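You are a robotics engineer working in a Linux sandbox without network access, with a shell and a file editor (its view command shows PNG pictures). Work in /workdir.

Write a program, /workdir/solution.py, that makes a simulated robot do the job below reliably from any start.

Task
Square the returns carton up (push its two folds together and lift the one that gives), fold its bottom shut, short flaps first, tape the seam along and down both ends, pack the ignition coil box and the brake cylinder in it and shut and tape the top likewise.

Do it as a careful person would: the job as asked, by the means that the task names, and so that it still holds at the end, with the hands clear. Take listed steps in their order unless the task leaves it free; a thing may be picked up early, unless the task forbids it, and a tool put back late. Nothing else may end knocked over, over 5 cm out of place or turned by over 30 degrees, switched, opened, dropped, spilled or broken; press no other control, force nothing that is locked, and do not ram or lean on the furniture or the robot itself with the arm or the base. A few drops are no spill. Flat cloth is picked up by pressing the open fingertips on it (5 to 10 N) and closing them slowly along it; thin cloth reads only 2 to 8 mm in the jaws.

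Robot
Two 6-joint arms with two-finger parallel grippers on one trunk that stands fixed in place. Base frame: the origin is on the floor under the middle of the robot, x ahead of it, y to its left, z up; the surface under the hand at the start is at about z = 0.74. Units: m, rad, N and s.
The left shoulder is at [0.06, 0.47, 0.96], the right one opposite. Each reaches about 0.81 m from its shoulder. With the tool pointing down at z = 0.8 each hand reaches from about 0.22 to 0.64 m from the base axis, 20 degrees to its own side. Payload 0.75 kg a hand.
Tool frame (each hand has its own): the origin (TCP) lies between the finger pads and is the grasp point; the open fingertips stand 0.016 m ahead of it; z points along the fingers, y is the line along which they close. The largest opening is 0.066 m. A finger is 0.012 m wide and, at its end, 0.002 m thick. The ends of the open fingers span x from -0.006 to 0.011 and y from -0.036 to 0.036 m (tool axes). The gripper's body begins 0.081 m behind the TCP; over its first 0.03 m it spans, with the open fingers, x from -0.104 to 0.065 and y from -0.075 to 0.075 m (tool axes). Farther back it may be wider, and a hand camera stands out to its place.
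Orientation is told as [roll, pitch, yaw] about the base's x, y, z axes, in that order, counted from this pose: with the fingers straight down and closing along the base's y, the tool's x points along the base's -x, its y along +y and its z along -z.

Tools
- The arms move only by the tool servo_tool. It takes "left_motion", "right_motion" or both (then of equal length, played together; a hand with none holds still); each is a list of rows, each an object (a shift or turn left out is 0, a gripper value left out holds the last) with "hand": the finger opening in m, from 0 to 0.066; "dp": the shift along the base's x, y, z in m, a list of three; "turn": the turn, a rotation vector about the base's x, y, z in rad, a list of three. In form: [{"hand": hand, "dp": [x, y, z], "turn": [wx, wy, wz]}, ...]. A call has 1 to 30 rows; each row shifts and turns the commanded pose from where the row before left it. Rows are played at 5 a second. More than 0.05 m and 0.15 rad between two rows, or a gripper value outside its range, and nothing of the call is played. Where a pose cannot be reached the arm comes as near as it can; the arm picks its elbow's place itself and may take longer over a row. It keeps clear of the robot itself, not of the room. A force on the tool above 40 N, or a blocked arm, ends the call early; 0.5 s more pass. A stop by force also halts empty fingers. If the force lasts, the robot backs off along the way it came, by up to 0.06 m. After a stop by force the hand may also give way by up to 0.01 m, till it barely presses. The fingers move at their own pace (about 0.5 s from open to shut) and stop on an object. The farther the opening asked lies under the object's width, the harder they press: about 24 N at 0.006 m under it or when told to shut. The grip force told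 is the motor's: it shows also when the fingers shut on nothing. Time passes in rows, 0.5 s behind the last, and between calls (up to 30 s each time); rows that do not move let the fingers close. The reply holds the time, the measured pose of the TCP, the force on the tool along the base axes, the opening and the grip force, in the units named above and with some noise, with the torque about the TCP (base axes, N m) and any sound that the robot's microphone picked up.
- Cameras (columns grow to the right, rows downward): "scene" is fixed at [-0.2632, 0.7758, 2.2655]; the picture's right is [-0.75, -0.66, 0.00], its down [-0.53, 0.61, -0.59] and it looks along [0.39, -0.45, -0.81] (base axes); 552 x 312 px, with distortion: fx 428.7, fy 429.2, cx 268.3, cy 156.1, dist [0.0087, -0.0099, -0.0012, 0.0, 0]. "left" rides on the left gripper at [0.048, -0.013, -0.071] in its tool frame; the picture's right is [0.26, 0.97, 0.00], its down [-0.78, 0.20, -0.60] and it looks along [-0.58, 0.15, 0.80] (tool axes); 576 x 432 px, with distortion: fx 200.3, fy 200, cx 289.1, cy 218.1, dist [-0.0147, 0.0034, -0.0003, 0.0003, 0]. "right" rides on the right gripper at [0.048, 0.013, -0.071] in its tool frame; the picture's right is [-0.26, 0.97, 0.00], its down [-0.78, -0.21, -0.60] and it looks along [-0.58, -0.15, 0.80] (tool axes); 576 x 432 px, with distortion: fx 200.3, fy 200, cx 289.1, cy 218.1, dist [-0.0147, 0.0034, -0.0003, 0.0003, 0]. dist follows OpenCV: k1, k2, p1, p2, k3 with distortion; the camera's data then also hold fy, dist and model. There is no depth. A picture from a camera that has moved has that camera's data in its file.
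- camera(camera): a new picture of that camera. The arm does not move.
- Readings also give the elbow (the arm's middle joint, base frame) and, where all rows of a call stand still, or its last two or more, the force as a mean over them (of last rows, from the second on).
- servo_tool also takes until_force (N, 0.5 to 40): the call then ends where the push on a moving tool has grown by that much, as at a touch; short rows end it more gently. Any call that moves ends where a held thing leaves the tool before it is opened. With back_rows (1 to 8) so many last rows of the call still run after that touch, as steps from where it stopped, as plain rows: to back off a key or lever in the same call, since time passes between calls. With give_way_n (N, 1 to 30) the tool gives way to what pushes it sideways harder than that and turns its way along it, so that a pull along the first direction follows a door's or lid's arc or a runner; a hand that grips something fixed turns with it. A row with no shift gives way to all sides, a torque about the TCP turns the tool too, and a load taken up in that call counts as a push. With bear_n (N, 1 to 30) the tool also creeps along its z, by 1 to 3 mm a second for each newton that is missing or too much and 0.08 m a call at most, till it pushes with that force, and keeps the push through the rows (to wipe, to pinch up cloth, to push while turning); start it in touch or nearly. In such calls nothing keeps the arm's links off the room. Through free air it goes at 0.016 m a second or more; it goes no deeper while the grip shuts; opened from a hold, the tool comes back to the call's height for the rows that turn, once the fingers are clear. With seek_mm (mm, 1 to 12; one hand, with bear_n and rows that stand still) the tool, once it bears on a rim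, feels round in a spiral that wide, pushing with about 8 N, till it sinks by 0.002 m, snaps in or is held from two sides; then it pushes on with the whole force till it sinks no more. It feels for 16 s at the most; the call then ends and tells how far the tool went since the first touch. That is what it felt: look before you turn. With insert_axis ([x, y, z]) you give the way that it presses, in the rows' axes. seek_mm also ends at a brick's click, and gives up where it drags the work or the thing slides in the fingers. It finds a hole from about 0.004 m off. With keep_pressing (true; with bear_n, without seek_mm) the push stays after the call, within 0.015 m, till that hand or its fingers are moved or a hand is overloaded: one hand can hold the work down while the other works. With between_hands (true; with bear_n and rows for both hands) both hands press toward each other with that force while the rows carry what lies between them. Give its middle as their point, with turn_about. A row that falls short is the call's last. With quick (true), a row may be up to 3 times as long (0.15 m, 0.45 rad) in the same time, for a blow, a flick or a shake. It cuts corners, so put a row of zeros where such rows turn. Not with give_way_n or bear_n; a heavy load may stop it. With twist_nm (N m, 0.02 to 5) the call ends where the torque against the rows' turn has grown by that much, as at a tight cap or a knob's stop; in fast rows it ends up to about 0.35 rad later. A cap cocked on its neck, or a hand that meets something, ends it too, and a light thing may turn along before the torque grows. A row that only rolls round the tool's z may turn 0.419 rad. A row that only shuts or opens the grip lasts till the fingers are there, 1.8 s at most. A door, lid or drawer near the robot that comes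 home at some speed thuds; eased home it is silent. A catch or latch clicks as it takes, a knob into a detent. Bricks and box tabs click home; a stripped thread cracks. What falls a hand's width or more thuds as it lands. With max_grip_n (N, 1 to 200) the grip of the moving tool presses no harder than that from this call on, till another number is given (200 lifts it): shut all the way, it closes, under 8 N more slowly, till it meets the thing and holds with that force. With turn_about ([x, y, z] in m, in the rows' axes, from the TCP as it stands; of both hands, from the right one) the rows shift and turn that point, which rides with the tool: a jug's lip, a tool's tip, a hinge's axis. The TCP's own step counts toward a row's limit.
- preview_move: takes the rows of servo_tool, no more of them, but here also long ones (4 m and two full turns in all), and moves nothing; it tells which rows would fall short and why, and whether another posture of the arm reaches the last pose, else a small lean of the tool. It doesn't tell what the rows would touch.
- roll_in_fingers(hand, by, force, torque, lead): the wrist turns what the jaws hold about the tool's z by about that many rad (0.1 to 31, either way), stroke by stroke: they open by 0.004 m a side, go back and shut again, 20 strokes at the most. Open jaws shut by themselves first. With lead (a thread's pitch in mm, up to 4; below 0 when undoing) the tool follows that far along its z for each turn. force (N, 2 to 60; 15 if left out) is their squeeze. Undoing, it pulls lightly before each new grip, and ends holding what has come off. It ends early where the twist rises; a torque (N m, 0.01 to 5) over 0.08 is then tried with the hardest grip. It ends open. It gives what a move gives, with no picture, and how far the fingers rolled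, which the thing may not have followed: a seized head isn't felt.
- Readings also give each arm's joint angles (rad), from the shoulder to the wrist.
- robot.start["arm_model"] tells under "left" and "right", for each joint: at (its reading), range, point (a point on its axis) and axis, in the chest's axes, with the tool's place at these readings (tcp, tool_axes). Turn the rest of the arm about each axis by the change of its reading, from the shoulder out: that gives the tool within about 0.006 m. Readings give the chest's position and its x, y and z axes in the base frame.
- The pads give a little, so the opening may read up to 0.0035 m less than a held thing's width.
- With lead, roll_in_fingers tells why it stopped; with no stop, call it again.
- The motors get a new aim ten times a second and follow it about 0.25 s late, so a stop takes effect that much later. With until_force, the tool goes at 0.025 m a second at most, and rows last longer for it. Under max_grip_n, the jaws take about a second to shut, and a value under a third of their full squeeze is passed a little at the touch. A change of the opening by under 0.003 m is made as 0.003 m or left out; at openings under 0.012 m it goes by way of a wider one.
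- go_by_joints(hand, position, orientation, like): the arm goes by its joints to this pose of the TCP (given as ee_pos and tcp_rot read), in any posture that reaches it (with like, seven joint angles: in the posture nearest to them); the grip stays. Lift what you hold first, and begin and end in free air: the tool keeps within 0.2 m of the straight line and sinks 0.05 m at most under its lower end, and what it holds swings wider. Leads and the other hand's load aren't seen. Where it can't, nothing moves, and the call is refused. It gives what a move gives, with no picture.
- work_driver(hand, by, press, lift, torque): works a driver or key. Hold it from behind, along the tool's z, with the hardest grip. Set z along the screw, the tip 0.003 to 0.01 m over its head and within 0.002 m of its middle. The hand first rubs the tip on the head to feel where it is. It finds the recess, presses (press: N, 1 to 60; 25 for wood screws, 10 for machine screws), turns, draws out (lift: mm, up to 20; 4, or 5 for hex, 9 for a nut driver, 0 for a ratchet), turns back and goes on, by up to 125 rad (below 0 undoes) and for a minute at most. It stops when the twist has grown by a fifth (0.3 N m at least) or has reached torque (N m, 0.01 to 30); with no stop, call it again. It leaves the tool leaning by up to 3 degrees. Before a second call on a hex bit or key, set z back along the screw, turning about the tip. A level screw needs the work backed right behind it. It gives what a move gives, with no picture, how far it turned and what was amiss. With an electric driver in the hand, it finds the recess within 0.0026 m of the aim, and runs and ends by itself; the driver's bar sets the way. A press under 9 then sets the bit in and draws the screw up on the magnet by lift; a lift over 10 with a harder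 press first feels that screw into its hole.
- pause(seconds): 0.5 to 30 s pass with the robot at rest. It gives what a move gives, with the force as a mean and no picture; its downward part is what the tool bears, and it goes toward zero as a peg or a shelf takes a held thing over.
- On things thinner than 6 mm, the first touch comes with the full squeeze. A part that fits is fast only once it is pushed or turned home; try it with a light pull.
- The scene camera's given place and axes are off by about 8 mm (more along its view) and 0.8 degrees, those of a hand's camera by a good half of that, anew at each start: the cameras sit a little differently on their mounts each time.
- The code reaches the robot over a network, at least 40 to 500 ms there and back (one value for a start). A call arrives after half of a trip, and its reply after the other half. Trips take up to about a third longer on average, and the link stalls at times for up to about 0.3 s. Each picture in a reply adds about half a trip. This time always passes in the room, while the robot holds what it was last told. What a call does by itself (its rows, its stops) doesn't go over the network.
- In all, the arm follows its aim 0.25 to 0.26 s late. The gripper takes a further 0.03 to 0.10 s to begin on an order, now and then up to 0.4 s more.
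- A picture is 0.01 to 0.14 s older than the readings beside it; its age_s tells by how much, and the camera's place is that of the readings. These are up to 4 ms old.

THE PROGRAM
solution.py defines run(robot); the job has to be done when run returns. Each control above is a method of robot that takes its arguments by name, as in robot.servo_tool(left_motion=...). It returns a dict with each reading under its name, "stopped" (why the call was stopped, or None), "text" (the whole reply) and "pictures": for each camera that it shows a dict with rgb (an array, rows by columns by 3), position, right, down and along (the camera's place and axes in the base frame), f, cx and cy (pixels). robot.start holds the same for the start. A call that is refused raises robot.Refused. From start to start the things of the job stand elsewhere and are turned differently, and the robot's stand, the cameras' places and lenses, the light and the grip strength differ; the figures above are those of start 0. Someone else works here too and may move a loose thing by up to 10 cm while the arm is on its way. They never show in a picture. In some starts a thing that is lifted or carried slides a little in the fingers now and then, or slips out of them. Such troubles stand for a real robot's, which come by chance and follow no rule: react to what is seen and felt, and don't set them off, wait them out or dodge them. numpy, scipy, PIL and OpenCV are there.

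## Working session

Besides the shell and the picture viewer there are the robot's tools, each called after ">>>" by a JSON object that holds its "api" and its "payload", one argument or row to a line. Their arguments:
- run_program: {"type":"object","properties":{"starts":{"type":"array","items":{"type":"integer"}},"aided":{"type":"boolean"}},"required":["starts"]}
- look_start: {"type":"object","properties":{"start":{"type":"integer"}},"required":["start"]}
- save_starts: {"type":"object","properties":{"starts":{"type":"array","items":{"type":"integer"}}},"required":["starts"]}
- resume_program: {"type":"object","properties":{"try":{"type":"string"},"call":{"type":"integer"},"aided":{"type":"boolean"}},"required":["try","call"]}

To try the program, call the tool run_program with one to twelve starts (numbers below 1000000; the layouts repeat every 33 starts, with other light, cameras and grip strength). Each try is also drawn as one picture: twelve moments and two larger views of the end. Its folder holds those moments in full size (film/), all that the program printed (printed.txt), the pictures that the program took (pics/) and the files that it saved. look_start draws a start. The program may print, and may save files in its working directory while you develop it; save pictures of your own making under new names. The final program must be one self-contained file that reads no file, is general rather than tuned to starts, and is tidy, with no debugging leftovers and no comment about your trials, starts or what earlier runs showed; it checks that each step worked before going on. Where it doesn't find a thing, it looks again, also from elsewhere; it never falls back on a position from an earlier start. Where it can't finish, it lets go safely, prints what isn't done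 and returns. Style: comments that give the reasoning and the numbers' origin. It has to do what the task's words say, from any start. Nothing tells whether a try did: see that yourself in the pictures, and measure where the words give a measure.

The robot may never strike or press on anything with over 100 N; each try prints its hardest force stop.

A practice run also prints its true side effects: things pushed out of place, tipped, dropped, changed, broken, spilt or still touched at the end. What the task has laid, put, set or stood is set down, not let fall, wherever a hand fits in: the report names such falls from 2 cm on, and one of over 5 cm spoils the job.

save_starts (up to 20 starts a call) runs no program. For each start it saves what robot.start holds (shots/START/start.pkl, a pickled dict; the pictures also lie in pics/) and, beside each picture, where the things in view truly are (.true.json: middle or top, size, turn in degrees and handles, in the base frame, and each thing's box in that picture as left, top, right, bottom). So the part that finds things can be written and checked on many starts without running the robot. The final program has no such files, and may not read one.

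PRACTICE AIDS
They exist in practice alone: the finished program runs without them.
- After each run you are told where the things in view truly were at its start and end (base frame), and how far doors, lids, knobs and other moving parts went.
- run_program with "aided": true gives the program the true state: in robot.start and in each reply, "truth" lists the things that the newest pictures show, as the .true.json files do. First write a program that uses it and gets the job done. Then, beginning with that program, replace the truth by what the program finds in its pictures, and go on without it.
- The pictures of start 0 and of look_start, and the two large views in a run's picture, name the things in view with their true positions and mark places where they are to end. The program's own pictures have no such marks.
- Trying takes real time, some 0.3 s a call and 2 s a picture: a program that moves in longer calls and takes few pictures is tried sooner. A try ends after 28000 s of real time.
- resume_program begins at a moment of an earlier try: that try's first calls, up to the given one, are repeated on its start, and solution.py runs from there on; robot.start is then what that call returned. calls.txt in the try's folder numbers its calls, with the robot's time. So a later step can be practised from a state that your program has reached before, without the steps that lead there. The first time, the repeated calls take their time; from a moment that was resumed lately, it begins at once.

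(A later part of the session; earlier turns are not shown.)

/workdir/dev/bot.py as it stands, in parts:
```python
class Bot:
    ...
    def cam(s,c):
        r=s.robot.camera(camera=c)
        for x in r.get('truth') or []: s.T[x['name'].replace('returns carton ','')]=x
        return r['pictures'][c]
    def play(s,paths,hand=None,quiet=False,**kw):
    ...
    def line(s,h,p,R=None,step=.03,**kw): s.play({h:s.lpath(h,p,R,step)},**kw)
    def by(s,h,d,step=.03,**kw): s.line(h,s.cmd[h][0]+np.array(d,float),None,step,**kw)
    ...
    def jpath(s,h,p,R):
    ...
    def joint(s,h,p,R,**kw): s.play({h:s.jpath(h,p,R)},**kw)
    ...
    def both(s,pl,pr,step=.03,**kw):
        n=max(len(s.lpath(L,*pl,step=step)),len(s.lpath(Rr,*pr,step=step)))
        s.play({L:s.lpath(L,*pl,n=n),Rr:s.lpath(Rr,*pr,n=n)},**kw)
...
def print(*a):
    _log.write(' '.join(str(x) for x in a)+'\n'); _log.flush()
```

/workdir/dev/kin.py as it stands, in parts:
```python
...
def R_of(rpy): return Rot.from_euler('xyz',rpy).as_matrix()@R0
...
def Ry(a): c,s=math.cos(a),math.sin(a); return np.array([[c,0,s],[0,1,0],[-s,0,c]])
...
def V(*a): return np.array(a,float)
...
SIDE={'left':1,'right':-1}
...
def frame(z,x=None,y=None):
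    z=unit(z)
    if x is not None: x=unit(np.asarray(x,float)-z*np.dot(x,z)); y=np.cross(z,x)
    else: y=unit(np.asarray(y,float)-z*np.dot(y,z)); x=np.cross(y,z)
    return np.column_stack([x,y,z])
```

>>> {"api": "run_program", "payload": {
  "starts": [0],
  "aided": true
}}

```text
start 0: the program ran to its end; ended at 66 s after 37 calls; force stops 0; side effects: none; picture: runs/026_start0/film.png
truly, at the start (base frame, m): returns carton middle [0.352, -0.065, 0.742], turned -90.0 degrees; ignition coil box middle [0.461, 0.373, 0.767], turned -166.0 degrees; returns carton inside top [0.307, -0.065, 0.828], turned -90.0 degrees; brake cylinder middle [0.409, 0.245, 0.763], turned 80.0 degrees; returns carton left wall middle [0.352, -0.03, 0.749], turned to 2.0 degrees (shut 90.0, open 0.0); returns carton left bottom flap middle [0.262, -0.03, 0.749], turned to 0.0 degrees (shut 90.0, open 0.0); returns carton front bottom flap middle [0.258, -0.065, 0.742], turned to 0.0 degrees (shut 90.0, open 0.0); returns carton left top flap middle [0.442, -0.03, 0.749], turned to 0.0 degrees (shut 90.0, open 0.0); returns carton front top flap middle [0.446, -0.065, 0.742], turned to 0.0 degrees (shut 90.0, open 0.0); returns carton back wall middle [0.352, -0.235, 0.752], turned to 178.0 degrees (shut 90.0, open 0.0); returns carton back bottom flap middle [0.258, -0.235, 0.752], turned to 0.0 degrees (shut 90.0, open 0.0); returns carton back top flap middle [0.446, -0.235, 0.752], turned to 0.0 degrees (shut 90.0, open 0.0); carton leaflet middle [0.682, -0.15, 0.873], turned -90.0 degrees
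truly, at the end (base frame, m): returns carton middle [0.314, -0.05, 0.742], turned -79.0 degrees; ignition coil box middle [0.461, 0.373, 0.767], turned -166.0 degrees; returns carton inside top [0.27, -0.059, 0.828], turned -79.0 degrees; brake cylinder middle [0.409, 0.245, 0.763], turned 80.0 degrees; returns carton left wall middle [0.307, -0.015, 0.749], turned to 2.0 degrees (shut 90.0, open 0.0); returns carton left top flap middle [0.395, 0.002, 0.749], turned to 0.0 degrees (shut 90.0, open 0.0); returns carton front top flap middle [0.406, -0.031, 0.742], turned to 0.0 degrees (shut 90.0, open 0.0); returns carton left bottom flap middle [0.219, -0.033, 0.748], turned to 0.3 degrees (shut 90.0, open 0.0); returns carton front bottom flap middle [0.222, -0.068, 0.742], turned to 0.0 degrees (shut 90.0, open 0.0); returns carton back wall middle [0.348, -0.216, 0.752], turned to 178.0 degrees (shut 90.0, open 0.0); returns carton back top flap middle [0.44, -0.198, 0.751], turned to 0.4 degrees (shut 90.0, open 0.0); returns carton back bottom flap middle [0.256, -0.235, 0.752], turned to 0.0 degrees (shut 90.0, open 0.0); carton leaflet middle [0.682, -0.15, 0.873], turned -90.0 degrees
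truly, parts that move: returns carton left wall turns from 90 (shut) to 0 (open) degrees: 2 at the start, 2 to 2 on the way, 2 at the end; returns carton left bottom flap turns from 90 (shut) to 0 (open) degrees: 0 at the start, 0 to 0.3 on the way, 0.3 at the end; returns carton front bottom flap turns from 90 (shut) to 0 (open) degrees: 0 at the start, 0 to 0 on the way, 0 at the end; returns carton left top flap turns from 90 (shut) to 0 (open) degrees: 0 at the start, 0 to 0 on the way, 0 at the end; returns carton front top flap turns from 90 (shut) to 0 (open) degrees: 0 at the start, 0 to 0 on the way, 0 at the end; returns carton back wall turns from 90 (shut) to 0 (open) degrees: 178 at the start, 178 to 178 on the way, 178 at the end; returns carton back bottom flap turns from 90 (shut) to 0 (open) degrees: 0 at the start, 0 to 0 on the way, 0 at the end; returns carton back top flap turns from 90 (shut) to 0 (open) degrees: 0 at the start, 0 to 0.4 on the way, 0.4 at the end
```

```bash
cd /workdir && cut -c1-100 runs/026_start0/log.txt | grep -v STOP | tr '\n' '|' | sed 's/|    carton/ carton/g' | tr '|' '\n'
```

```text
t3 r [ 0.351 -0.348  1.004] e[1 2 4] F[7 4 2] w0.066
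left wall
t10 l [ 0.352 -0.03   0.765] e[ 0 -1  5] F[ 3 -6  4] w0.000 carton [0.353, -0.031, 0.749] [0.353, -0.236, 0.752]
t12 l [ 0.358 -0.054  0.766] e[6 6 5] F[-8 15  4] w0.000 carton [0.357, -0.047, 0.749] [0.354, -0.252, 0.752]
t14 l [ 0.346 -0.025  0.765] e[-5 -6  5] F[  7 -14   4] w0.000 carton [0.346, -0.021, 0.749] [0.346, -0.226, 0.752]
left flap
t21 l [ 0.272 -0.031  0.766] e[ 0 -1  5] F[ 1 -2  4] w0.000 carton [0.347, -0.021, 0.749] [0.347, -0.226, 0.752]
t23 l [ 0.275 -0.058  0.765] e[4 2 5] F[-5 14  5] w0.000 carton [0.349, -0.042, 0.749] [0.356, -0.247, 0.752]
t25 l [ 0.268 -0.028  0.766] e[-4 -9  5] F[  3 -12   4] w0.000 carton [0.342, -0.014, 0.749] [0.345, -0.219, 0.752]
left wall, tool 50deg
t34 l [ 0.349 -0.032  0.763] e[0 0 5] F[-2  4  4] w0.000 carton [0.342, -0.011, 0.749] [0.345, -0.216, 0.752]
t36 l [ 0.356 -0.059  0.763] e[7 3 6] F[-6  9  6] w0.000 carton [0.348, -0.03, 0.749] [0.348, -0.235, 0.752]
t39 l [ 0.346 -0.031  0.762] e[-3 -9  5] F[ 5 -8  3] w0.000 carton [0.34, -0.005, 0.749] [0.339, -0.21, 0.752]
t42 l [0.357 0.194 1.002] e[ 7 -6  2] F[ 7 -4  0] w0.000
back flap
t49 r [ 0.44  -0.197  0.767] e[0 0 5] F[-5 -3  6] w0.000 carton [0.339, -0.003, 0.754] [0.34, -0.208, 0.75]
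t51 r [ 0.44  -0.215  0.767] e[-1 12  5] F[6 9 5] w0.000 carton [0.35, -0.015, 0.754] [0.339, -0.22, 0.75]
t53 r [ 0.444 -0.194  0.767] e[ 4 -6  5] F[-6 -7  6] w0.000 carton [0.305, -0.023, 0.754] [0.35, -0.223, 0.75]
left wall by right
t60 r [ 0.354 -0.048  0.765] e[0 0 5] F[-2 -3  5] w0.000 carton [0.304, -0.021, 0.749] [0.346, -0.221, 0.752]
t62 r [ 0.35  -0.068  0.765] e[-4 10  5] F[ 5 11  4] w0.000 carton [0.301, -0.04, 0.749] [0.343, -0.241, 0.752]
t65 r [ 0.358 -0.043  0.765] e[ 4 -4  5] F[ -6 -10   5] w0.000 carton [0.307, -0.016, 0.749] [0.348, -0.217, 0.752]
```

```bash
cd /workdir && tail -18 runs/025_start0/calls.txt | tr '\n' ';'; cat > dev/t14.py <<'E'
def run(robot):
    b=Bot(robot); b.cam('scene'); b.verbose=False
    def st(): print('    ',[(n,b.T[n]['centre'],b.T[n]['now']) for n in ('left wall','right wall')])
    def mv(dy,dz,step=.003): b.both((b.cmd[L][0]+V(0,-dy,dz),None),(b.cmd[Rr][0]+V(0,dy,dz),None),step=step); st()
    mv(-.014,0); mv(0,-.05,.01); mv(0,.015); mv(0,.006); mv(.012,0)
    for i in range(5): mv(.005,0); mv(0,.008)
    b.cam(L); b.cam(Rr); b.cam('scene'); st()
E
cat dev/kin.py dev/bot.py dev/t14.py > solution.py
```

```text
69 113.9 s camera;70 114.9 s servo_tool;71 117.0 s servo_tool;72 117.8 s servo_tool;73 118.6 s servo_tool;74 119.3 s servo_tool;75 120.5 s servo_tool;76 121.4 s servo_tool;77 122.6 s servo_tool;78 123.4 s servo_tool;79 124.6 s servo_tool;80 125.3 s servo_tool;81 126.5 s servo_tool;82 127.3 s servo_tool;83 128.5 s servo_tool;84 128.6 s camera;85 128.7 s camera;86 128.8 s camera;
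```

>>> {"api": "resume_program", "payload": {
  "try": "025_start0",
  "call": 86,
  "aided": true
}}

```text
start 0: the program ran to its end; ended at 148 s after 19 calls; force stops 0; side effects: returns right is still touched; returns left is still touched; picture: runs/027_start0/film.png
truly, at the start (base frame, m): returns carton middle [0.352, -0.065, 0.742], turned -90.0 degrees; ignition coil box middle [0.461, 0.373, 0.767], turned -166.0 degrees; returns carton inside top [0.307, -0.065, 0.828], turned -90.0 degrees; brake cylinder middle [0.409, 0.245, 0.763], turned 80.0 degrees; returns carton left wall middle [0.352, -0.03, 0.749], turned to 2.0 degrees (shut 90.0, open 0.0); returns carton left bottom flap middle [0.262, -0.03, 0.749], turned to 0.0 degrees (shut 90.0, open 0.0); returns carton front bottom flap middle [0.258, -0.065, 0.742], turned to 0.0 degrees (shut 90.0, open 0.0); returns carton left top flap middle [0.442, -0.03, 0.749], turned to 0.0 degrees (shut 90.0, open 0.0); returns carton front top flap middle [0.446, -0.065, 0.742], turned to 0.0 degrees (shut 90.0, open 0.0); returns carton back wall middle [0.352, -0.235, 0.752], turned to 178.0 degrees (shut 90.0, open 0.0); returns carton back bottom flap middle [0.258, -0.235, 0.752], turned to 0.0 degrees (shut 90.0, open 0.0); returns carton back top flap middle [0.446, -0.235, 0.752], turned to 0.0 degrees (shut 90.0, open 0.0); carton leaflet middle [0.682, -0.15, 0.873], turned -90.0 degrees
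truly, at the end (base frame, m): ignition coil box middle [0.461, 0.373, 0.767], turned -166.0 degrees; returns carton inside top [0.309, -0.125, 0.871], turned -92.0 degrees; returns carton left wall middle [0.359, 0.048, 0.923], turned to 134.6 degrees (shut 90.0, open 0.0); returns carton right wall middle [0.352, -0.173, 0.824], turned to 134.6 degrees (shut 90.0, open 0.0); returns carton left top flap middle [0.449, 0.045, 0.923], turned to 0.0 degrees (shut 90.0, open 0.0); returns carton right top flap middle [0.442, -0.176, 0.824], turned to -0.0 degrees (shut 90.0, open 0.0); returns carton left bottom flap middle [0.269, 0.051, 0.923], turned to 0.0 degrees (shut 90.0, open 0.0); returns carton back wall middle [0.356, -0.034, 0.955], turned to 45.4 degrees (shut 90.0, open 0.0); returns carton right bottom flap middle [0.262, -0.17, 0.824], turned to -0.0 degrees (shut 90.0, open 0.0); returns carton back top flap middle [0.45, -0.037, 0.955], turned to 0.0 degrees (shut 90.0, open 0.0); returns carton front top flap middle [0.448, -0.094, 0.792], turned to 0.0 degrees (shut 90.0, open 0.0); returns carton back bottom flap middle [0.262, -0.031, 0.955], turned to 0.0 degrees (shut 90.0, open 0.0); returns carton front bottom flap middle [0.261, -0.088, 0.792], turned to 0.0 degrees (shut 90.0, open 0.0); carton leaflet middle [0.682, -0.15, 0.873], turned -90.0 degrees
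truly, parts that move: returns carton left wall turns from 90 (shut) to 0 (open) degrees: 2 at the start, 2 to 134.6 on the way, 134.6 at the end; returns carton left bottom flap turns from 90 (shut) to 0 (open) degrees: 0 at the start, 0 to 0 on the way, 0 at the end; returns carton front bottom flap turns from 90 (shut) to 0 (open) degrees: 0 at the start, 0 to 0 on the way, 0 at the end; returns carton left top flap turns from 90 (shut) to 0 (open) degrees: 0 at the start, 0 to 0 on the way, 0 at the end; returns carton front top flap turns from 90 (shut) to 0 (open) degrees: 0 at the start, 0 to 0 on the way, 0 at the end; returns carton back wall turns from 90 (shut) to 0 (open) degrees: 178 at the start, 45.4 to 178 on the way, 45.4 at the end; returns carton back bottom flap turns from 90 (shut) to 0 (open) degrees: 0 at the start, 0 to 0 on the way, 0 at the end; returns carton back top flap turns from 90 (shut) to 0 (open) degrees: 0 at the start, 0 to 0 on the way, 0 at the end
```

```bash
cd /workdir && cut -c1-180 runs/027_start0/log.txt | sed 's/w0.000//g' | tr '\n' '|' | sed "s/|     \[/ /g; s/('left wall', //g; s/('right wall', //g" | tr '|' '\n'
```

```text
t130 l [0.36  0.081 0.875] e[ -7 -13   6] F[ 6 -4 -6]  r [ 0.362 -0.198  0.88 ] e[-5 11  3] F[ 5  3 -5]  [0.358, 0.065, 0.829], 89.2), [0.36, -0.179, 0.829], 89.2)]
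t132 l [0.356 0.083 0.834] e[-10 -11  15] F[-4  3  4]  r [ 0.358 -0.2    0.836] e[-9 10  9] F[-3 -1  4]  [0.358, 0.065, 0.829], 89.2), [0.36, -0.179, 0.829], 89.2)]
t134 l [0.357 0.082 0.84 ] e[-10 -11   7] F[ 3 -2 -6]  r [ 0.359 -0.199  0.845] e[-7 11  2] F[ 4  1 -6]  [0.358, 0.065, 0.829], 89.2), [0.36, -0.179, 0.829], 89.2)]
t135 l [0.358 0.082 0.847] e[ -9 -12   8] F[ 3 -3 -5]  r [ 0.36  -0.199  0.85 ] e[-7 11  2] F[ 4  0 -6]  [0.358, 0.065, 0.829], 89.2), [0.36, -0.179, 0.829], 89.2)]
t137 l [0.363 0.079 0.848] e[-4 -2  8] F[-2  9 -1]  r [ 0.362 -0.196  0.849] e[-4  1  1] F[-1 -6 -4]  [0.358, 0.065, 0.829], 89.2), [0.36, -0.179, 0.829], 89.2)]
t138 l [0.369 0.078 0.85 ] e[ 2  2 10] F[-5 13  1]  r [ 0.365 -0.196  0.849] e[-1 -4  1] F[ -2 -10  -3]  [0.359, 0.065, 0.829], 88.8), [0.358, -0.179, 0.829], 88.8)]
t139 l [0.368 0.079 0.848] e[2 3 1] F[ 1  8 -4]  r [ 0.367 -0.196  0.856] e[ 0 -4 -1] F[ 1 -9 -6]  [0.36, 0.066, 0.829], 88.6), [0.357, -0.178, 0.829], 88.6)]
t140 l [0.372 0.079 0.849] e[5 7 1] F[-2 13 -4]  r [ 0.369 -0.196  0.855] e[ 3 -8 -1] F[ -2 -13  -3]  [0.36, 0.065, 0.829], 88.6), [0.357, -0.178, 0.829], 88.6)]
t141 l [0.374 0.079 0.855] e[ 7  8 -1] F[-1 12 -7]  r [ 0.371 -0.196  0.861] e[ 4 -8 -4] F[ -1 -12  -6]  [0.36, 0.066, 0.829], 88.7), [0.357, -0.178, 0.829], 88.7)]
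t142 l [0.377 0.079 0.855] e[10 12 -1] F[-1 16 -3]  r [ 0.373 -0.196  0.86 ] e[  7 -13  -4] F[ -2 -16  -6]  [0.36, 0.066, 0.829], 88.8), [0.355, -0.178, 0.829], 88.8)]
t143 l [0.38  0.079 0.862] e[13 12 -2] F[ 1 14 -6]  r [ 0.375 -0.195  0.869] e[  9 -13  -3] F[ -2 -16  -6]  [0.36, 0.066, 0.829], 89.2), [0.354, -0.177, 0.829], 89.2)]
t144 l [0.384 0.079 0.863] e[17 17 -1] F[-1 20 -4]  r [ 0.379 -0.195  0.87 ] e[ 13 -18  -3] F[ -2 -19  -4]  [0.36, 0.066, 0.829], 89.4), [0.353, -0.177, 0.829], 89.4)]
t146 l [0.362 0.058 0.87 ] e[-5 -3 -1] F[-2  1 -6]  r [ 0.36  -0.171  0.88 ] e[-6  6  0] F[-1 -1 -5]  [0.36, 0.054, 0.908], 129.6), [0.352, -0.174, 0.824], 129.6)]
t146 l [0.36  0.052 0.875] e[-7 -4  3] F[-1  4 -4]  r [ 0.359 -0.166  0.881] e[-8  6  1] F[-1 -3 -4]  [0.359, 0.051, 0.919], 134.3), [0.352, -0.172, 0.824], 134.3)]
t148 l [0.36  0.051 0.882] e[-6 -5  2] F[ 0  2 -6]  r [ 0.36  -0.166  0.888] e[-7  7  0] F[ 0 -2 -4]  [0.359, 0.048, 0.923], 134.6), [0.352, -0.173, 0.824], 134.6)] [0.359, 0.048, 0.923], 134.6), [0.352, -0.173, 0.824], 134.6)]
```

```bash
cd /workdir && cat > dev/t14.py <<'E'
TIP=.016
def side(h,e,t):
    sg=SIDE[h]; e=np.radians(e)
    return Ry(np.radians(t))@frame(V(0,-sg*np.cos(e),-np.sin(e)),x=V(0,0,1))
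def run(robot):
    b=Bot(robot); b.cam('scene'); b.verbose=False
    def st(): print('    ',[(n,b.T[n]['centre'],b.T[n]['now']) for n in ('left wall','right wall') if n in b.seen])
    def mv(dy,dz,step=.003): b.both((b.cmd[L][0]+V(0,-dy,dz),None),(b.cmd[Rr][0]+V(0,dy,dz),None),step=step); st()
    b.joint(Rr,V(.359,-.058,.97),R_of([0,0,0]),hand={Rr:0}); b.cam(Rr)
    b.by(Rr,(0,0,-.06),step=.004,until_force=6); b.by(Rr,(0,0,-.003)); st()
    b.by(Rr,(.02,0,0),step=.005); st(); b.by(Rr,(-.025,0,0),step=.005); st(); b.by(Rr,(0,0,.05))
    b.cam('scene'); c=(np.array(b.T['left wall']['centre'])+b.T['right wall']['centre'])/2 if 'right wall' in b.seen else V(.359,-.058,.829)
    def at(h,gap,t=0,dz=0): R=side(h,55,t); return c+V(0,SIDE[h]*(.124+gap),dz)-R[:,2]*TIP,R
    b.play({h:b.jpath(h,*at(h,.06,dz=.16)) for h in SIDE},hand={L:0,Rr:0})
    b.both(at(L,.03),at(Rr,.03)); b.both(at(L,.008,dz=.015),at(Rr,.008,dz=.015)); b.cam(L); b.cam(Rr); st()
    for i in range(4): mv(.005,0); mv(0,.008)
    b.cam(L); b.cam(Rr); b.cam('scene'); st()
E
cat dev/kin.py dev/bot.py dev/t14.py > solution.py
```

```text
(no output)
```

>>> {"api": "resume_program", "payload": {
  "try": "011_start0",
  "call": 62,
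  "aided": true
}}

```text
start 0: the program ran to its end; ended at 134 s after 25 calls; force stops 0; side effects: returns right is still touched; returns left is still touched; picture: runs/028_start0/film.png
truly, at the start (base frame, m): returns carton middle [0.352, -0.065, 0.742], turned -90.0 degrees; ignition coil box middle [0.461, 0.373, 0.767], turned -166.0 degrees; returns carton inside top [0.307, -0.065, 0.828], turned -90.0 degrees; brake cylinder middle [0.409, 0.245, 0.763], turned 80.0 degrees; returns carton left wall middle [0.352, -0.03, 0.749], turned to 2.0 degrees (shut 90.0, open 0.0); returns carton left bottom flap middle [0.262, -0.03, 0.749], turned to 0.0 degrees (shut 90.0, open 0.0); returns carton front bottom flap middle [0.258, -0.065, 0.742], turned to 0.0 degrees (shut 90.0, open 0.0); returns carton left top flap middle [0.442, -0.03, 0.749], turned to 0.0 degrees (shut 90.0, open 0.0); returns carton front top flap middle [0.446, -0.065, 0.742], turned to 0.0 degrees (shut 90.0, open 0.0); returns carton back wall middle [0.352, -0.235, 0.752], turned to 178.0 degrees (shut 90.0, open 0.0); returns carton back bottom flap middle [0.258, -0.235, 0.752], turned to 0.0 degrees (shut 90.0, open 0.0); returns carton back top flap middle [0.446, -0.235, 0.752], turned to 0.0 degrees (shut 90.0, open 0.0); carton leaflet middle [0.682, -0.15, 0.873], turned -90.0 degrees
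truly, at the end (base frame, m): ignition coil box middle [0.461, 0.373, 0.767], turned -166.0 degrees; brake cylinder middle [0.409, 0.245, 0.763], turned 80.0 degrees; returns carton left wall middle [0.358, 0.064, 0.828], turned to 95.8 degrees (shut 90.0, open 0.0); returns carton right wall middle [0.352, -0.18, 0.828], turned to 95.8 degrees (shut 90.0, open 0.0); returns carton left top flap middle [0.448, 0.062, 0.828], turned to 0.0 degrees (shut 90.0, open 0.0); returns carton right top flap middle [0.442, -0.182, 0.828], turned to -0.0 degrees (shut 90.0, open 0.0); returns carton left bottom flap middle [0.269, 0.066, 0.828], turned to 0.0 degrees (shut 90.0, open 0.0); returns carton right bottom flap middle [0.262, -0.177, 0.828], turned to -0.0 degrees (shut 90.0, open 0.0); returns carton back wall middle [0.356, -0.049, 0.915], turned to 84.2 degrees (shut 90.0, open 0.0); returns carton back top flap middle [0.449, -0.052, 0.915], turned to 0.0 degrees (shut 90.0, open 0.0); returns carton back bottom flap middle [0.262, -0.047, 0.915], turned to 0.0 degrees (shut 90.0, open 0.0); returns carton front top flap middle [0.449, -0.069, 0.742], turned to 0.8 degrees (shut 90.0, open 0.0); returns carton front bottom flap middle [0.261, -0.064, 0.743], turned to 1.1 degrees (shut 90.0, open 0.0); carton leaflet middle [0.682, -0.15, 0.873], turned -90.0 degrees
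truly, parts that move: returns carton left wall turns from 90 (shut) to 0 (open) degrees: 2 at the start, 2 to 95.8 on the way, 95.8 at the end; returns carton left bottom flap turns from 90 (shut) to 0 (open) degrees: 0 at the start, 0 to 0 on the way, 0 at the end; returns carton front bottom flap turns from 90 (shut) to 0 (open) degrees: 0 at the start, 0 to 2 on the way, 1.1 at the end; returns carton left top flap turns from 90 (shut) to 0 (open) degrees: 0 at the start, 0 to 0 on the way, 0 at the end; returns carton front top flap turns from 90 (shut) to 0 (open) degrees: 0 at the start, 0 to 0.8 on the way, 0.8 at the end; returns carton back wall turns from 90 (shut) to 0 (open) degrees: 178 at the start, 84.2 to 178 on the way, 84.2 at the end; returns carton back bottom flap turns from 90 (shut) to 0 (open) degrees: 0 at the start, 0 to 0 on the way, 0 at the end; returns carton back top flap turns from 90 (shut) to 0 (open) degrees: 0 at the start, 0 to 0 on the way, 0 at the end
```

```bash
cd /workdir && cut -c1-180 runs/028_start0/log.txt | grep -v STOP| sed 's/w0.000//g' | tr '\n' '|' | sed "s/|     \[/ /g; s/('left wall', //g; s/('right wall', //g" | tr '|' '\n'
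```

```text
t110 r [ 0.358 -0.057  0.97 ] e[-1  1  0] F[-8 -9 -3] 
t114 r [ 0.36  -0.059  0.93 ] e[0 0 0] F[-4 -6 -1] 
t114 r [ 0.36  -0.06   0.931] e[ 0 -1  3] F[-2 -3  1]  [0.358, 0.06, 0.829], 87.5)]
t116 r [ 0.375 -0.057  0.931] e[-5  2  4] F[ -8 -10  -1]  [0.359, 0.06, 0.829], 87.9)]
t118 r [ 0.367 -0.064  0.932] e[12 -5  5] F[9 8 7]  [0.355, 0.057, 0.83], 85.7)]
t119 r [ 0.353 -0.059  0.964] e[ -2   0 -13] F[ 0  1 -5] 
t122 l [0.361 0.136 1.002] e[2 1 0] F[-5  4 -2]  r [ 0.361 -0.25   1.004] e[2 1 2] F[8 3 1] 
t124 l [0.362 0.106 0.845] e[3 1 3] F[2 0 3]  r [ 0.36  -0.22   0.852] e[ 1  1 10] F[2 0 3] 
t125 l [0.358 0.086 0.856] e[-1  3 -1] F[-6  4  0]  r [ 0.353 -0.202  0.856] e[-6 -2 -1] F[-1 -1 -4]  [0.356, 0.063, 0.829], 86.6)]
t126 l [0.359 0.082 0.857] e[0 4 0] F[-5  6  2]  r [ 0.354 -0.197  0.859] e[-5 -3  2] F[-3 -4 -2]  [0.356, 0.067, 0.829], 88.9), [0.358, -0.177, 0.829], 88.9)]
t127 l [0.357 0.083 0.856] e[-2  5 -9] F[-1  1 -4]  r [ 0.354 -0.197  0.861] e[-5 -3 -4] F[-1  0 -5]  [0.356, 0.067, 0.829], 88.9), [0.358, -0.177, 0.829], 88.9)]
t128 l [0.361 0.082 0.858] e[ 2  9 -7] F[-4  7  0]  r [ 0.356 -0.197  0.862] e[-3 -7 -3] F[-2 -6 -3]  [0.356, 0.067, 0.829], 89.2), [0.358, -0.176, 0.829], 89.2)]
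t129 l [0.362 0.082 0.861] e[  3   9 -12] F[-2  6 -4]  r [ 0.357 -0.197  0.867] e[-2 -7 -6] F[-2 -4 -5]  [0.356, 0.067, 0.829], 89.2), [0.358, -0.176, 0.829], 89.2)]
t130 l [0.366 0.082 0.863] e[  7  14 -10] F[-3 10 -2]  r [ 0.359 -0.196  0.868] e[  0 -12  -5] F[-2 -8 -3]  [0.357, 0.067, 0.829], 89.4), [0.355, -0.176, 0.829], 89.4)]
t132 l [0.365 0.083 0.864] e[  6  15 -17] F[-1  6 -6]  r [ 0.36  -0.196  0.874] e[  1 -12  -7] F[-1 -6 -6]  [0.357, 0.068, 0.829], 89.7), [0.355, -0.176, 0.829], 89.7)]
t132 l [0.37  0.082 0.867] e[ 11  19 -14] F[-4 12 -4]  r [ 0.362 -0.196  0.876] e[  3 -17  -6] F[ -1 -12  -4]  [0.358, 0.067, 0.829], 91.5), [0.353, -0.177, 0.829], 91.5)]
t134 l [0.37  0.083 0.868] e[ 11  19 -21] F[ 0  8 -6]  r [ 0.364 -0.195  0.881] e[  5 -16  -8] F[ 0 -8 -5]  [0.358, 0.065, 0.828], 94.0), [0.352, -0.178, 0.829], 94.0)] [0.358, 0.064, 0.828], 95.7), [0.352, -0.18, 0.828], 95.7)]
```

```bash
cd /workdir && cat > dev/sq0.py <<'E'
TIP=.016
def square0(b):
    A=V(.352,.055,.74); B=V(.352,-.185,.743); C=V(.352,-.355,.75)
    t=np.radians(38)
    RL=frame(V(0,-np.sin(t),-np.cos(t)),x=V(0,-1,0)); R1=frame(V(0,np.sin(t),-np.cos(t)),x=V(0,1,0))
    def tcp(tip,R): return tip-R[:,2]*TIP
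    b.play({L:b.jpath(L,tcp(A+V(0,.02,.04),RL),RL),Rr:b.jpath(Rr,tcp(C+V(0,-.02,.03),R1),R1)},hand={L:.05,Rr:.05})
    for h in (L,Rr):
        b.by(h,(0,0,-.06),step=.004,until_force=7)
        b.by(h,(0,0,.003))
    b.by(L,(0,-.018,0),step=.005)
    b.by(Rr,(0,.018,0),step=.005)
    for i in range(4): b.by(Rr,(0,.003,0))
    p0=b.cmd[Rr][0]
    for a in [4,8,12,20,30,40,50,60,70,80,90]:
        a=np.radians(a); b.line(Rr,p0+.17*V(0,1-np.cos(a),np.sin(a)),step=.008)
    b.by(Rr,(0,-.06,0.02),step=.008)
    w=.03
    def RR(e): return frame(V(0,np.cos(e),-np.sin(e)),x=V(-1,0,0))
    def tcpR(T1,e): return T1+w/2*V(0,np.sin(e),np.cos(e))-RR(e)[:,2]*TIP
    e0=np.radians(45)
    B=V(.363,-.184,.744)
    def at(a):
        f=np.radians(a); e=max(e0,f/2); d1=w/(2*np.sin(f/2))+.002 if a>=90 else np.interp(a,[0,15,90],[.01,.02,w*.707+.002])
        T1=B+(.172-np.interp(a,[70,90],[0,.007])-d1)*V(0,-np.cos(f),np.sin(f))+.004*V(0,-np.sin(f),-np.cos(f))*min(1,a/30)
        return tcpR(T1,e),RR(e)
    p,R=at(26)
    b.line(Rr,p+V(0,-.04,.1),hand={Rr:w}); b.joint(Rr,p+V(0,-.04,0),R)
    for a in [26,40,50,60,70,80,90,97,105,110,120,130,140,150]:
        b.line(Rr,*at(a),step=.008)
        if a==97: b.by(L,(0,.10,.2))
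    for a in [140,130,120,110,100]: b.line(Rr,at(a)[0]+V(0,-.002,.012),at(a)[1],step=.008)
    b.by(Rr,(0,-.03,0.06),step=.008)
E
cat > dev/t14.py <<'E'
def side(h,e,t):
    sg=SIDE[h]; e=np.radians(e)
    return Ry(np.radians(t))@frame(V(0,-sg*np.cos(e),-np.sin(e)),x=V(0,0,1))
def run(robot):
    b=Bot(robot); square0(b); b.cam('scene'); b.verbose=False; print('SQUARED')
    def st(): print('    ',[(n,b.T[n]['centre'],b.T[n]['now']) for n in ('left wall','right wall') if n in b.seen])
    def mv(dy,dz,step=.003): b.both((b.cmd[L][0]+V(0,-dy,dz),None),(b.cmd[Rr][0]+V(0,dy,dz),None),step=step); st()
    c=np.array(b.T['left wall']['centre'])+V(0,-.122,0)
    b.joint(Rr,c+V(0,0,.14),R_of([0,0,0]),hand={Rr:0}); b.cam(Rr)
    b.by(Rr,(0,0,-.06),step=.004,until_force=6); b.by(Rr,(0,0,-.006)); st()
    b.by(Rr,(.03,0,0),step=.005); st(); b.by(Rr,(-.04,0,0),step=.005); st(); b.by(Rr,(0,0,.05))
    b.cam('scene'); c=np.array(b.T['left wall']['centre'])+V(0,-.122,0)
    def at(h,gap,t=0,dz=0): R=side(h,35,t); return c+V(0,SIDE[h]*(.124+gap),dz)-R[:,2]*TIP,R
    b.play({h:b.jpath(h,*at(h,.06,dz=.16)) for h in SIDE},hand={L:0,Rr:0})
    b.both(at(L,.03),at(Rr,.03)); b.both(at(L,.008,dz=.015),at(Rr,.008,dz=.015)); b.cam(L); b.cam(Rr); st()
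    for i in range(4): mv(.005,0); mv(0,.008)
    b.cam(L); b.cam(Rr); b.cam('scene'); st()
E
cat dev/kin.py dev/bot.py dev/sq0.py dev/t14.py > solution.py
```

```text
(no output)
```

>>> {"api": "run_program", "payload": {
  "starts": [0],
  "aided": true
}}

```text
start 0: the program ran to its end; ended at 97 s after 71 calls; force stops 0; side effects: returns right is still touched; returns left is still touched; picture: runs/029_start0/film.png
truly, at the start (base frame, m): returns carton middle [0.352, -0.065, 0.742], turned -90.0 degrees; ignition coil box middle [0.461, 0.373, 0.767], turned -166.0 degrees; returns carton inside top [0.307, -0.065, 0.828], turned -90.0 degrees; brake cylinder middle [0.409, 0.245, 0.763], turned 80.0 degrees; returns carton left wall middle [0.352, -0.03, 0.749], turned to 2.0 degrees (shut 90.0, open 0.0); returns carton left bottom flap middle [0.262, -0.03, 0.749], turned to 0.0 degrees (shut 90.0, open 0.0); returns carton front bottom flap middle [0.258, -0.065, 0.742], turned to 0.0 degrees (shut 90.0, open 0.0); returns carton left top flap middle [0.442, -0.03, 0.749], turned to 0.0 degrees (shut 90.0, open 0.0); returns carton front top flap middle [0.446, -0.065, 0.742], turned to 0.0 degrees (shut 90.0, open 0.0); returns carton back wall middle [0.352, -0.235, 0.752], turned to 178.0 degrees (shut 90.0, open 0.0); returns carton back bottom flap middle [0.258, -0.235, 0.752], turned to 0.0 degrees (shut 90.0, open 0.0); returns carton back top flap middle [0.446, -0.235, 0.752], turned to 0.0 degrees (shut 90.0, open 0.0); carton leaflet middle [0.682, -0.15, 0.873], turned -90.0 degrees
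truly, at the end (base frame, m): ignition coil box middle [0.461, 0.373, 0.767], turned -166.0 degrees; brake cylinder middle [0.409, 0.245, 0.763], turned 80.0 degrees; returns carton left wall middle [0.376, 0.051, 0.828], turned to 99.8 degrees (shut 90.0, open 0.0); returns carton right wall middle [0.373, -0.193, 0.828], turned to 99.8 degrees (shut 90.0, open 0.0); returns carton left top flap middle [0.466, 0.05, 0.828], turned to 0.0 degrees (shut 90.0, open 0.0); returns carton right top flap middle [0.463, -0.194, 0.828], turned to -0.0 degrees (shut 90.0, open 0.0); returns carton left bottom flap middle [0.286, 0.052, 0.828], turned to 0.0 degrees (shut 90.0, open 0.0); returns carton right bottom flap middle [0.283, -0.192, 0.828], turned to 0.0 degrees (shut 90.0, open 0.0); returns carton back wall middle [0.375, -0.056, 0.913], turned to 80.2 degrees (shut 90.0, open 0.0); returns carton back top flap middle [0.468, -0.057, 0.913], turned to 0.0 degrees (shut 90.0, open 0.0); returns carton back bottom flap middle [0.281, -0.055, 0.913], turned to 0.0 degrees (shut 90.0, open 0.0); returns carton front top flap middle [0.468, -0.086, 0.743], turned to 1.1 degrees (shut 90.0, open 0.0); returns carton front bottom flap middle [0.28, -0.084, 0.743], turned to 0.8 degrees (shut 90.0, open 0.0); carton leaflet middle [0.682, -0.15, 0.873], turned -90.0 degrees
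truly, parts that move: returns carton left wall turns from 90 (shut) to 0 (open) degrees: 2 at the start, 2 to 135 on the way, 99.8 at the end; returns carton left bottom flap turns from 90 (shut) to 0 (open) degrees: 0 at the start, 0 to 0 on the way, 0 at the end; returns carton front bottom flap turns from 90 (shut) to 0 (open) degrees: 0 at the start, 0 to 4.4 on the way, 0.8 at the end; returns carton left top flap turns from 90 (shut) to 0 (open) degrees: 0 at the start, 0 to 0 on the way, 0 at the end; returns carton front top flap turns from 90 (shut) to 0 (open) degrees: 0 at the start, 0 to 1.9 on the way, 1.1 at the end; returns carton back wall turns from 90 (shut) to 0 (open) degrees: 178 at the start, 45 to 178 on the way, 80.2 at the end; returns carton back bottom flap turns from 90 (shut) to 0 (open) degrees: 0 at the start, 0 to 0 on the way, 0 at the end; returns carton back top flap turns from 90 (shut) to 0 (open) degrees: 0 at the start, 0 to 0 on the way, 0 at the end
```

```bash
cd /workdir && sed -n '/SQUARED/,$p' runs/029_start0/log.txt | cut -c1-180  | grep -v STOP| sed 's/w0.000//g' | tr '\n' '|' | sed "s/|     \[/ /g; s/('left wall', //g; s/('right wall', //g" | tr '|' '\n'
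```

```text
SQUARED
t72 r [ 0.364 -0.063  0.968] e[ 0  1 -1] F[-6 -9 -3] 
t75 r [ 0.365 -0.065  0.93 ] e[0 0 0] F[-6 -8 -3] 
t76 r [ 0.365 -0.062  0.93 ] e[0 2 6] F[4 6 9]  [0.364, 0.058, 0.829], 87.6)]
t78 r [ 0.387 -0.059  0.932] e[-8  6  8] F[-9 -8  3]  [0.383, 0.059, 0.83], 88.4)]
t80 r [ 0.371 -0.07   0.933] e[16 -5  9] F[10  6 10]  [0.377, 0.054, 0.832], 84.5)]
t81 r [ 0.353 -0.064  0.961] e[ -1   1 -13] F[-1  1 -4] 
t85 l [0.373 0.13  0.988] e[ -2   0 -10] F[-5  2  0]  r [ 0.377 -0.263  0.999] e[2 2 2] F[8 1 0] 
t87 l [0.373 0.101 0.829] e[-2  1 -8] F[-3  3  2]  r [ 0.377 -0.233  0.847] e[ 2  1 10] F[1 0 3] 
t88 l [0.37  0.081 0.837] e[ -6   3 -15] F[-3  1 -2]  r [ 0.367 -0.212  0.85 ] e[-8  0 -2] F[-1  0 -4]  [0.375, 0.055, 0.828], 84.0)]
t89 l [0.371 0.076 0.839] e[ -4   3 -13] F[-4  3  1]  r [ 0.37  -0.209  0.852] e[-5 -2  0] F[-3 -2 -2]  [0.375, 0.056, 0.828], 84.5), [0.375, -0.188, 0.828], 84.5)]
t90 l [0.37  0.077 0.839] e[ -5   3 -21] F[ 2 -1 -5]  r [ 0.371 -0.209  0.856] e[-4 -2 -4] F[-1 -1 -5]  [0.375, 0.056, 0.829], 85.0), [0.375, -0.188, 0.828], 85.0)]
t91 l [0.371 0.074 0.841] e[ -4   6 -19] F[-1  4 -3]  r [ 0.372 -0.206  0.858] e[-3 -4 -2] F[-1 -4 -2]  [0.375, 0.058, 0.829], 86.3), [0.375, -0.186, 0.828], 86.3)]
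t92 l [0.371 0.074 0.845] e[ -4   6 -23] F[ 0  2 -5]  r [ 0.373 -0.206  0.864] e[-2 -4 -4] F[ 0 -2 -5]  [0.375, 0.058, 0.829], 86.5), [0.375, -0.185, 0.828], 86.5)]
t93 l [0.376 0.073 0.847] e[  1  10 -22] F[-1  6 -3]  r [ 0.375 -0.206  0.864] e[ 0 -9 -4] F[-1 -7 -3]  [0.375, 0.058, 0.829], 86.6), [0.375, -0.185, 0.828], 86.6)]
t94 l [0.376 0.074 0.851] e[  1  11 -25] F[-1  4 -5]  r [ 0.377 -0.206  0.871] e[ 2 -8 -5] F[ 0 -5 -4]  [0.375, 0.059, 0.829], 86.8), [0.375, -0.185, 0.828], 86.8)]
t95 l [0.38  0.072 0.854] e[  5  14 -22] F[-3  9 -3]  r [ 0.379 -0.205  0.871] e[  4 -13  -5] F[-1 -8 -4]  [0.376, 0.055, 0.828], 92.8), [0.373, -0.189, 0.829], 92.8)]
t96 l [0.38  0.073 0.856] e[  5  14 -28] F[ 0  5 -7]  r [ 0.38  -0.202  0.88 ] e[  5 -10  -5] F[-2 -4 -5]  [0.376, 0.051, 0.827], 99.7), [0.373, -0.193, 0.828], 99.7)] [0.376, 0.051, 0.828], 99.8), [0.373, -0.193, 0.828], 99.8)]
```

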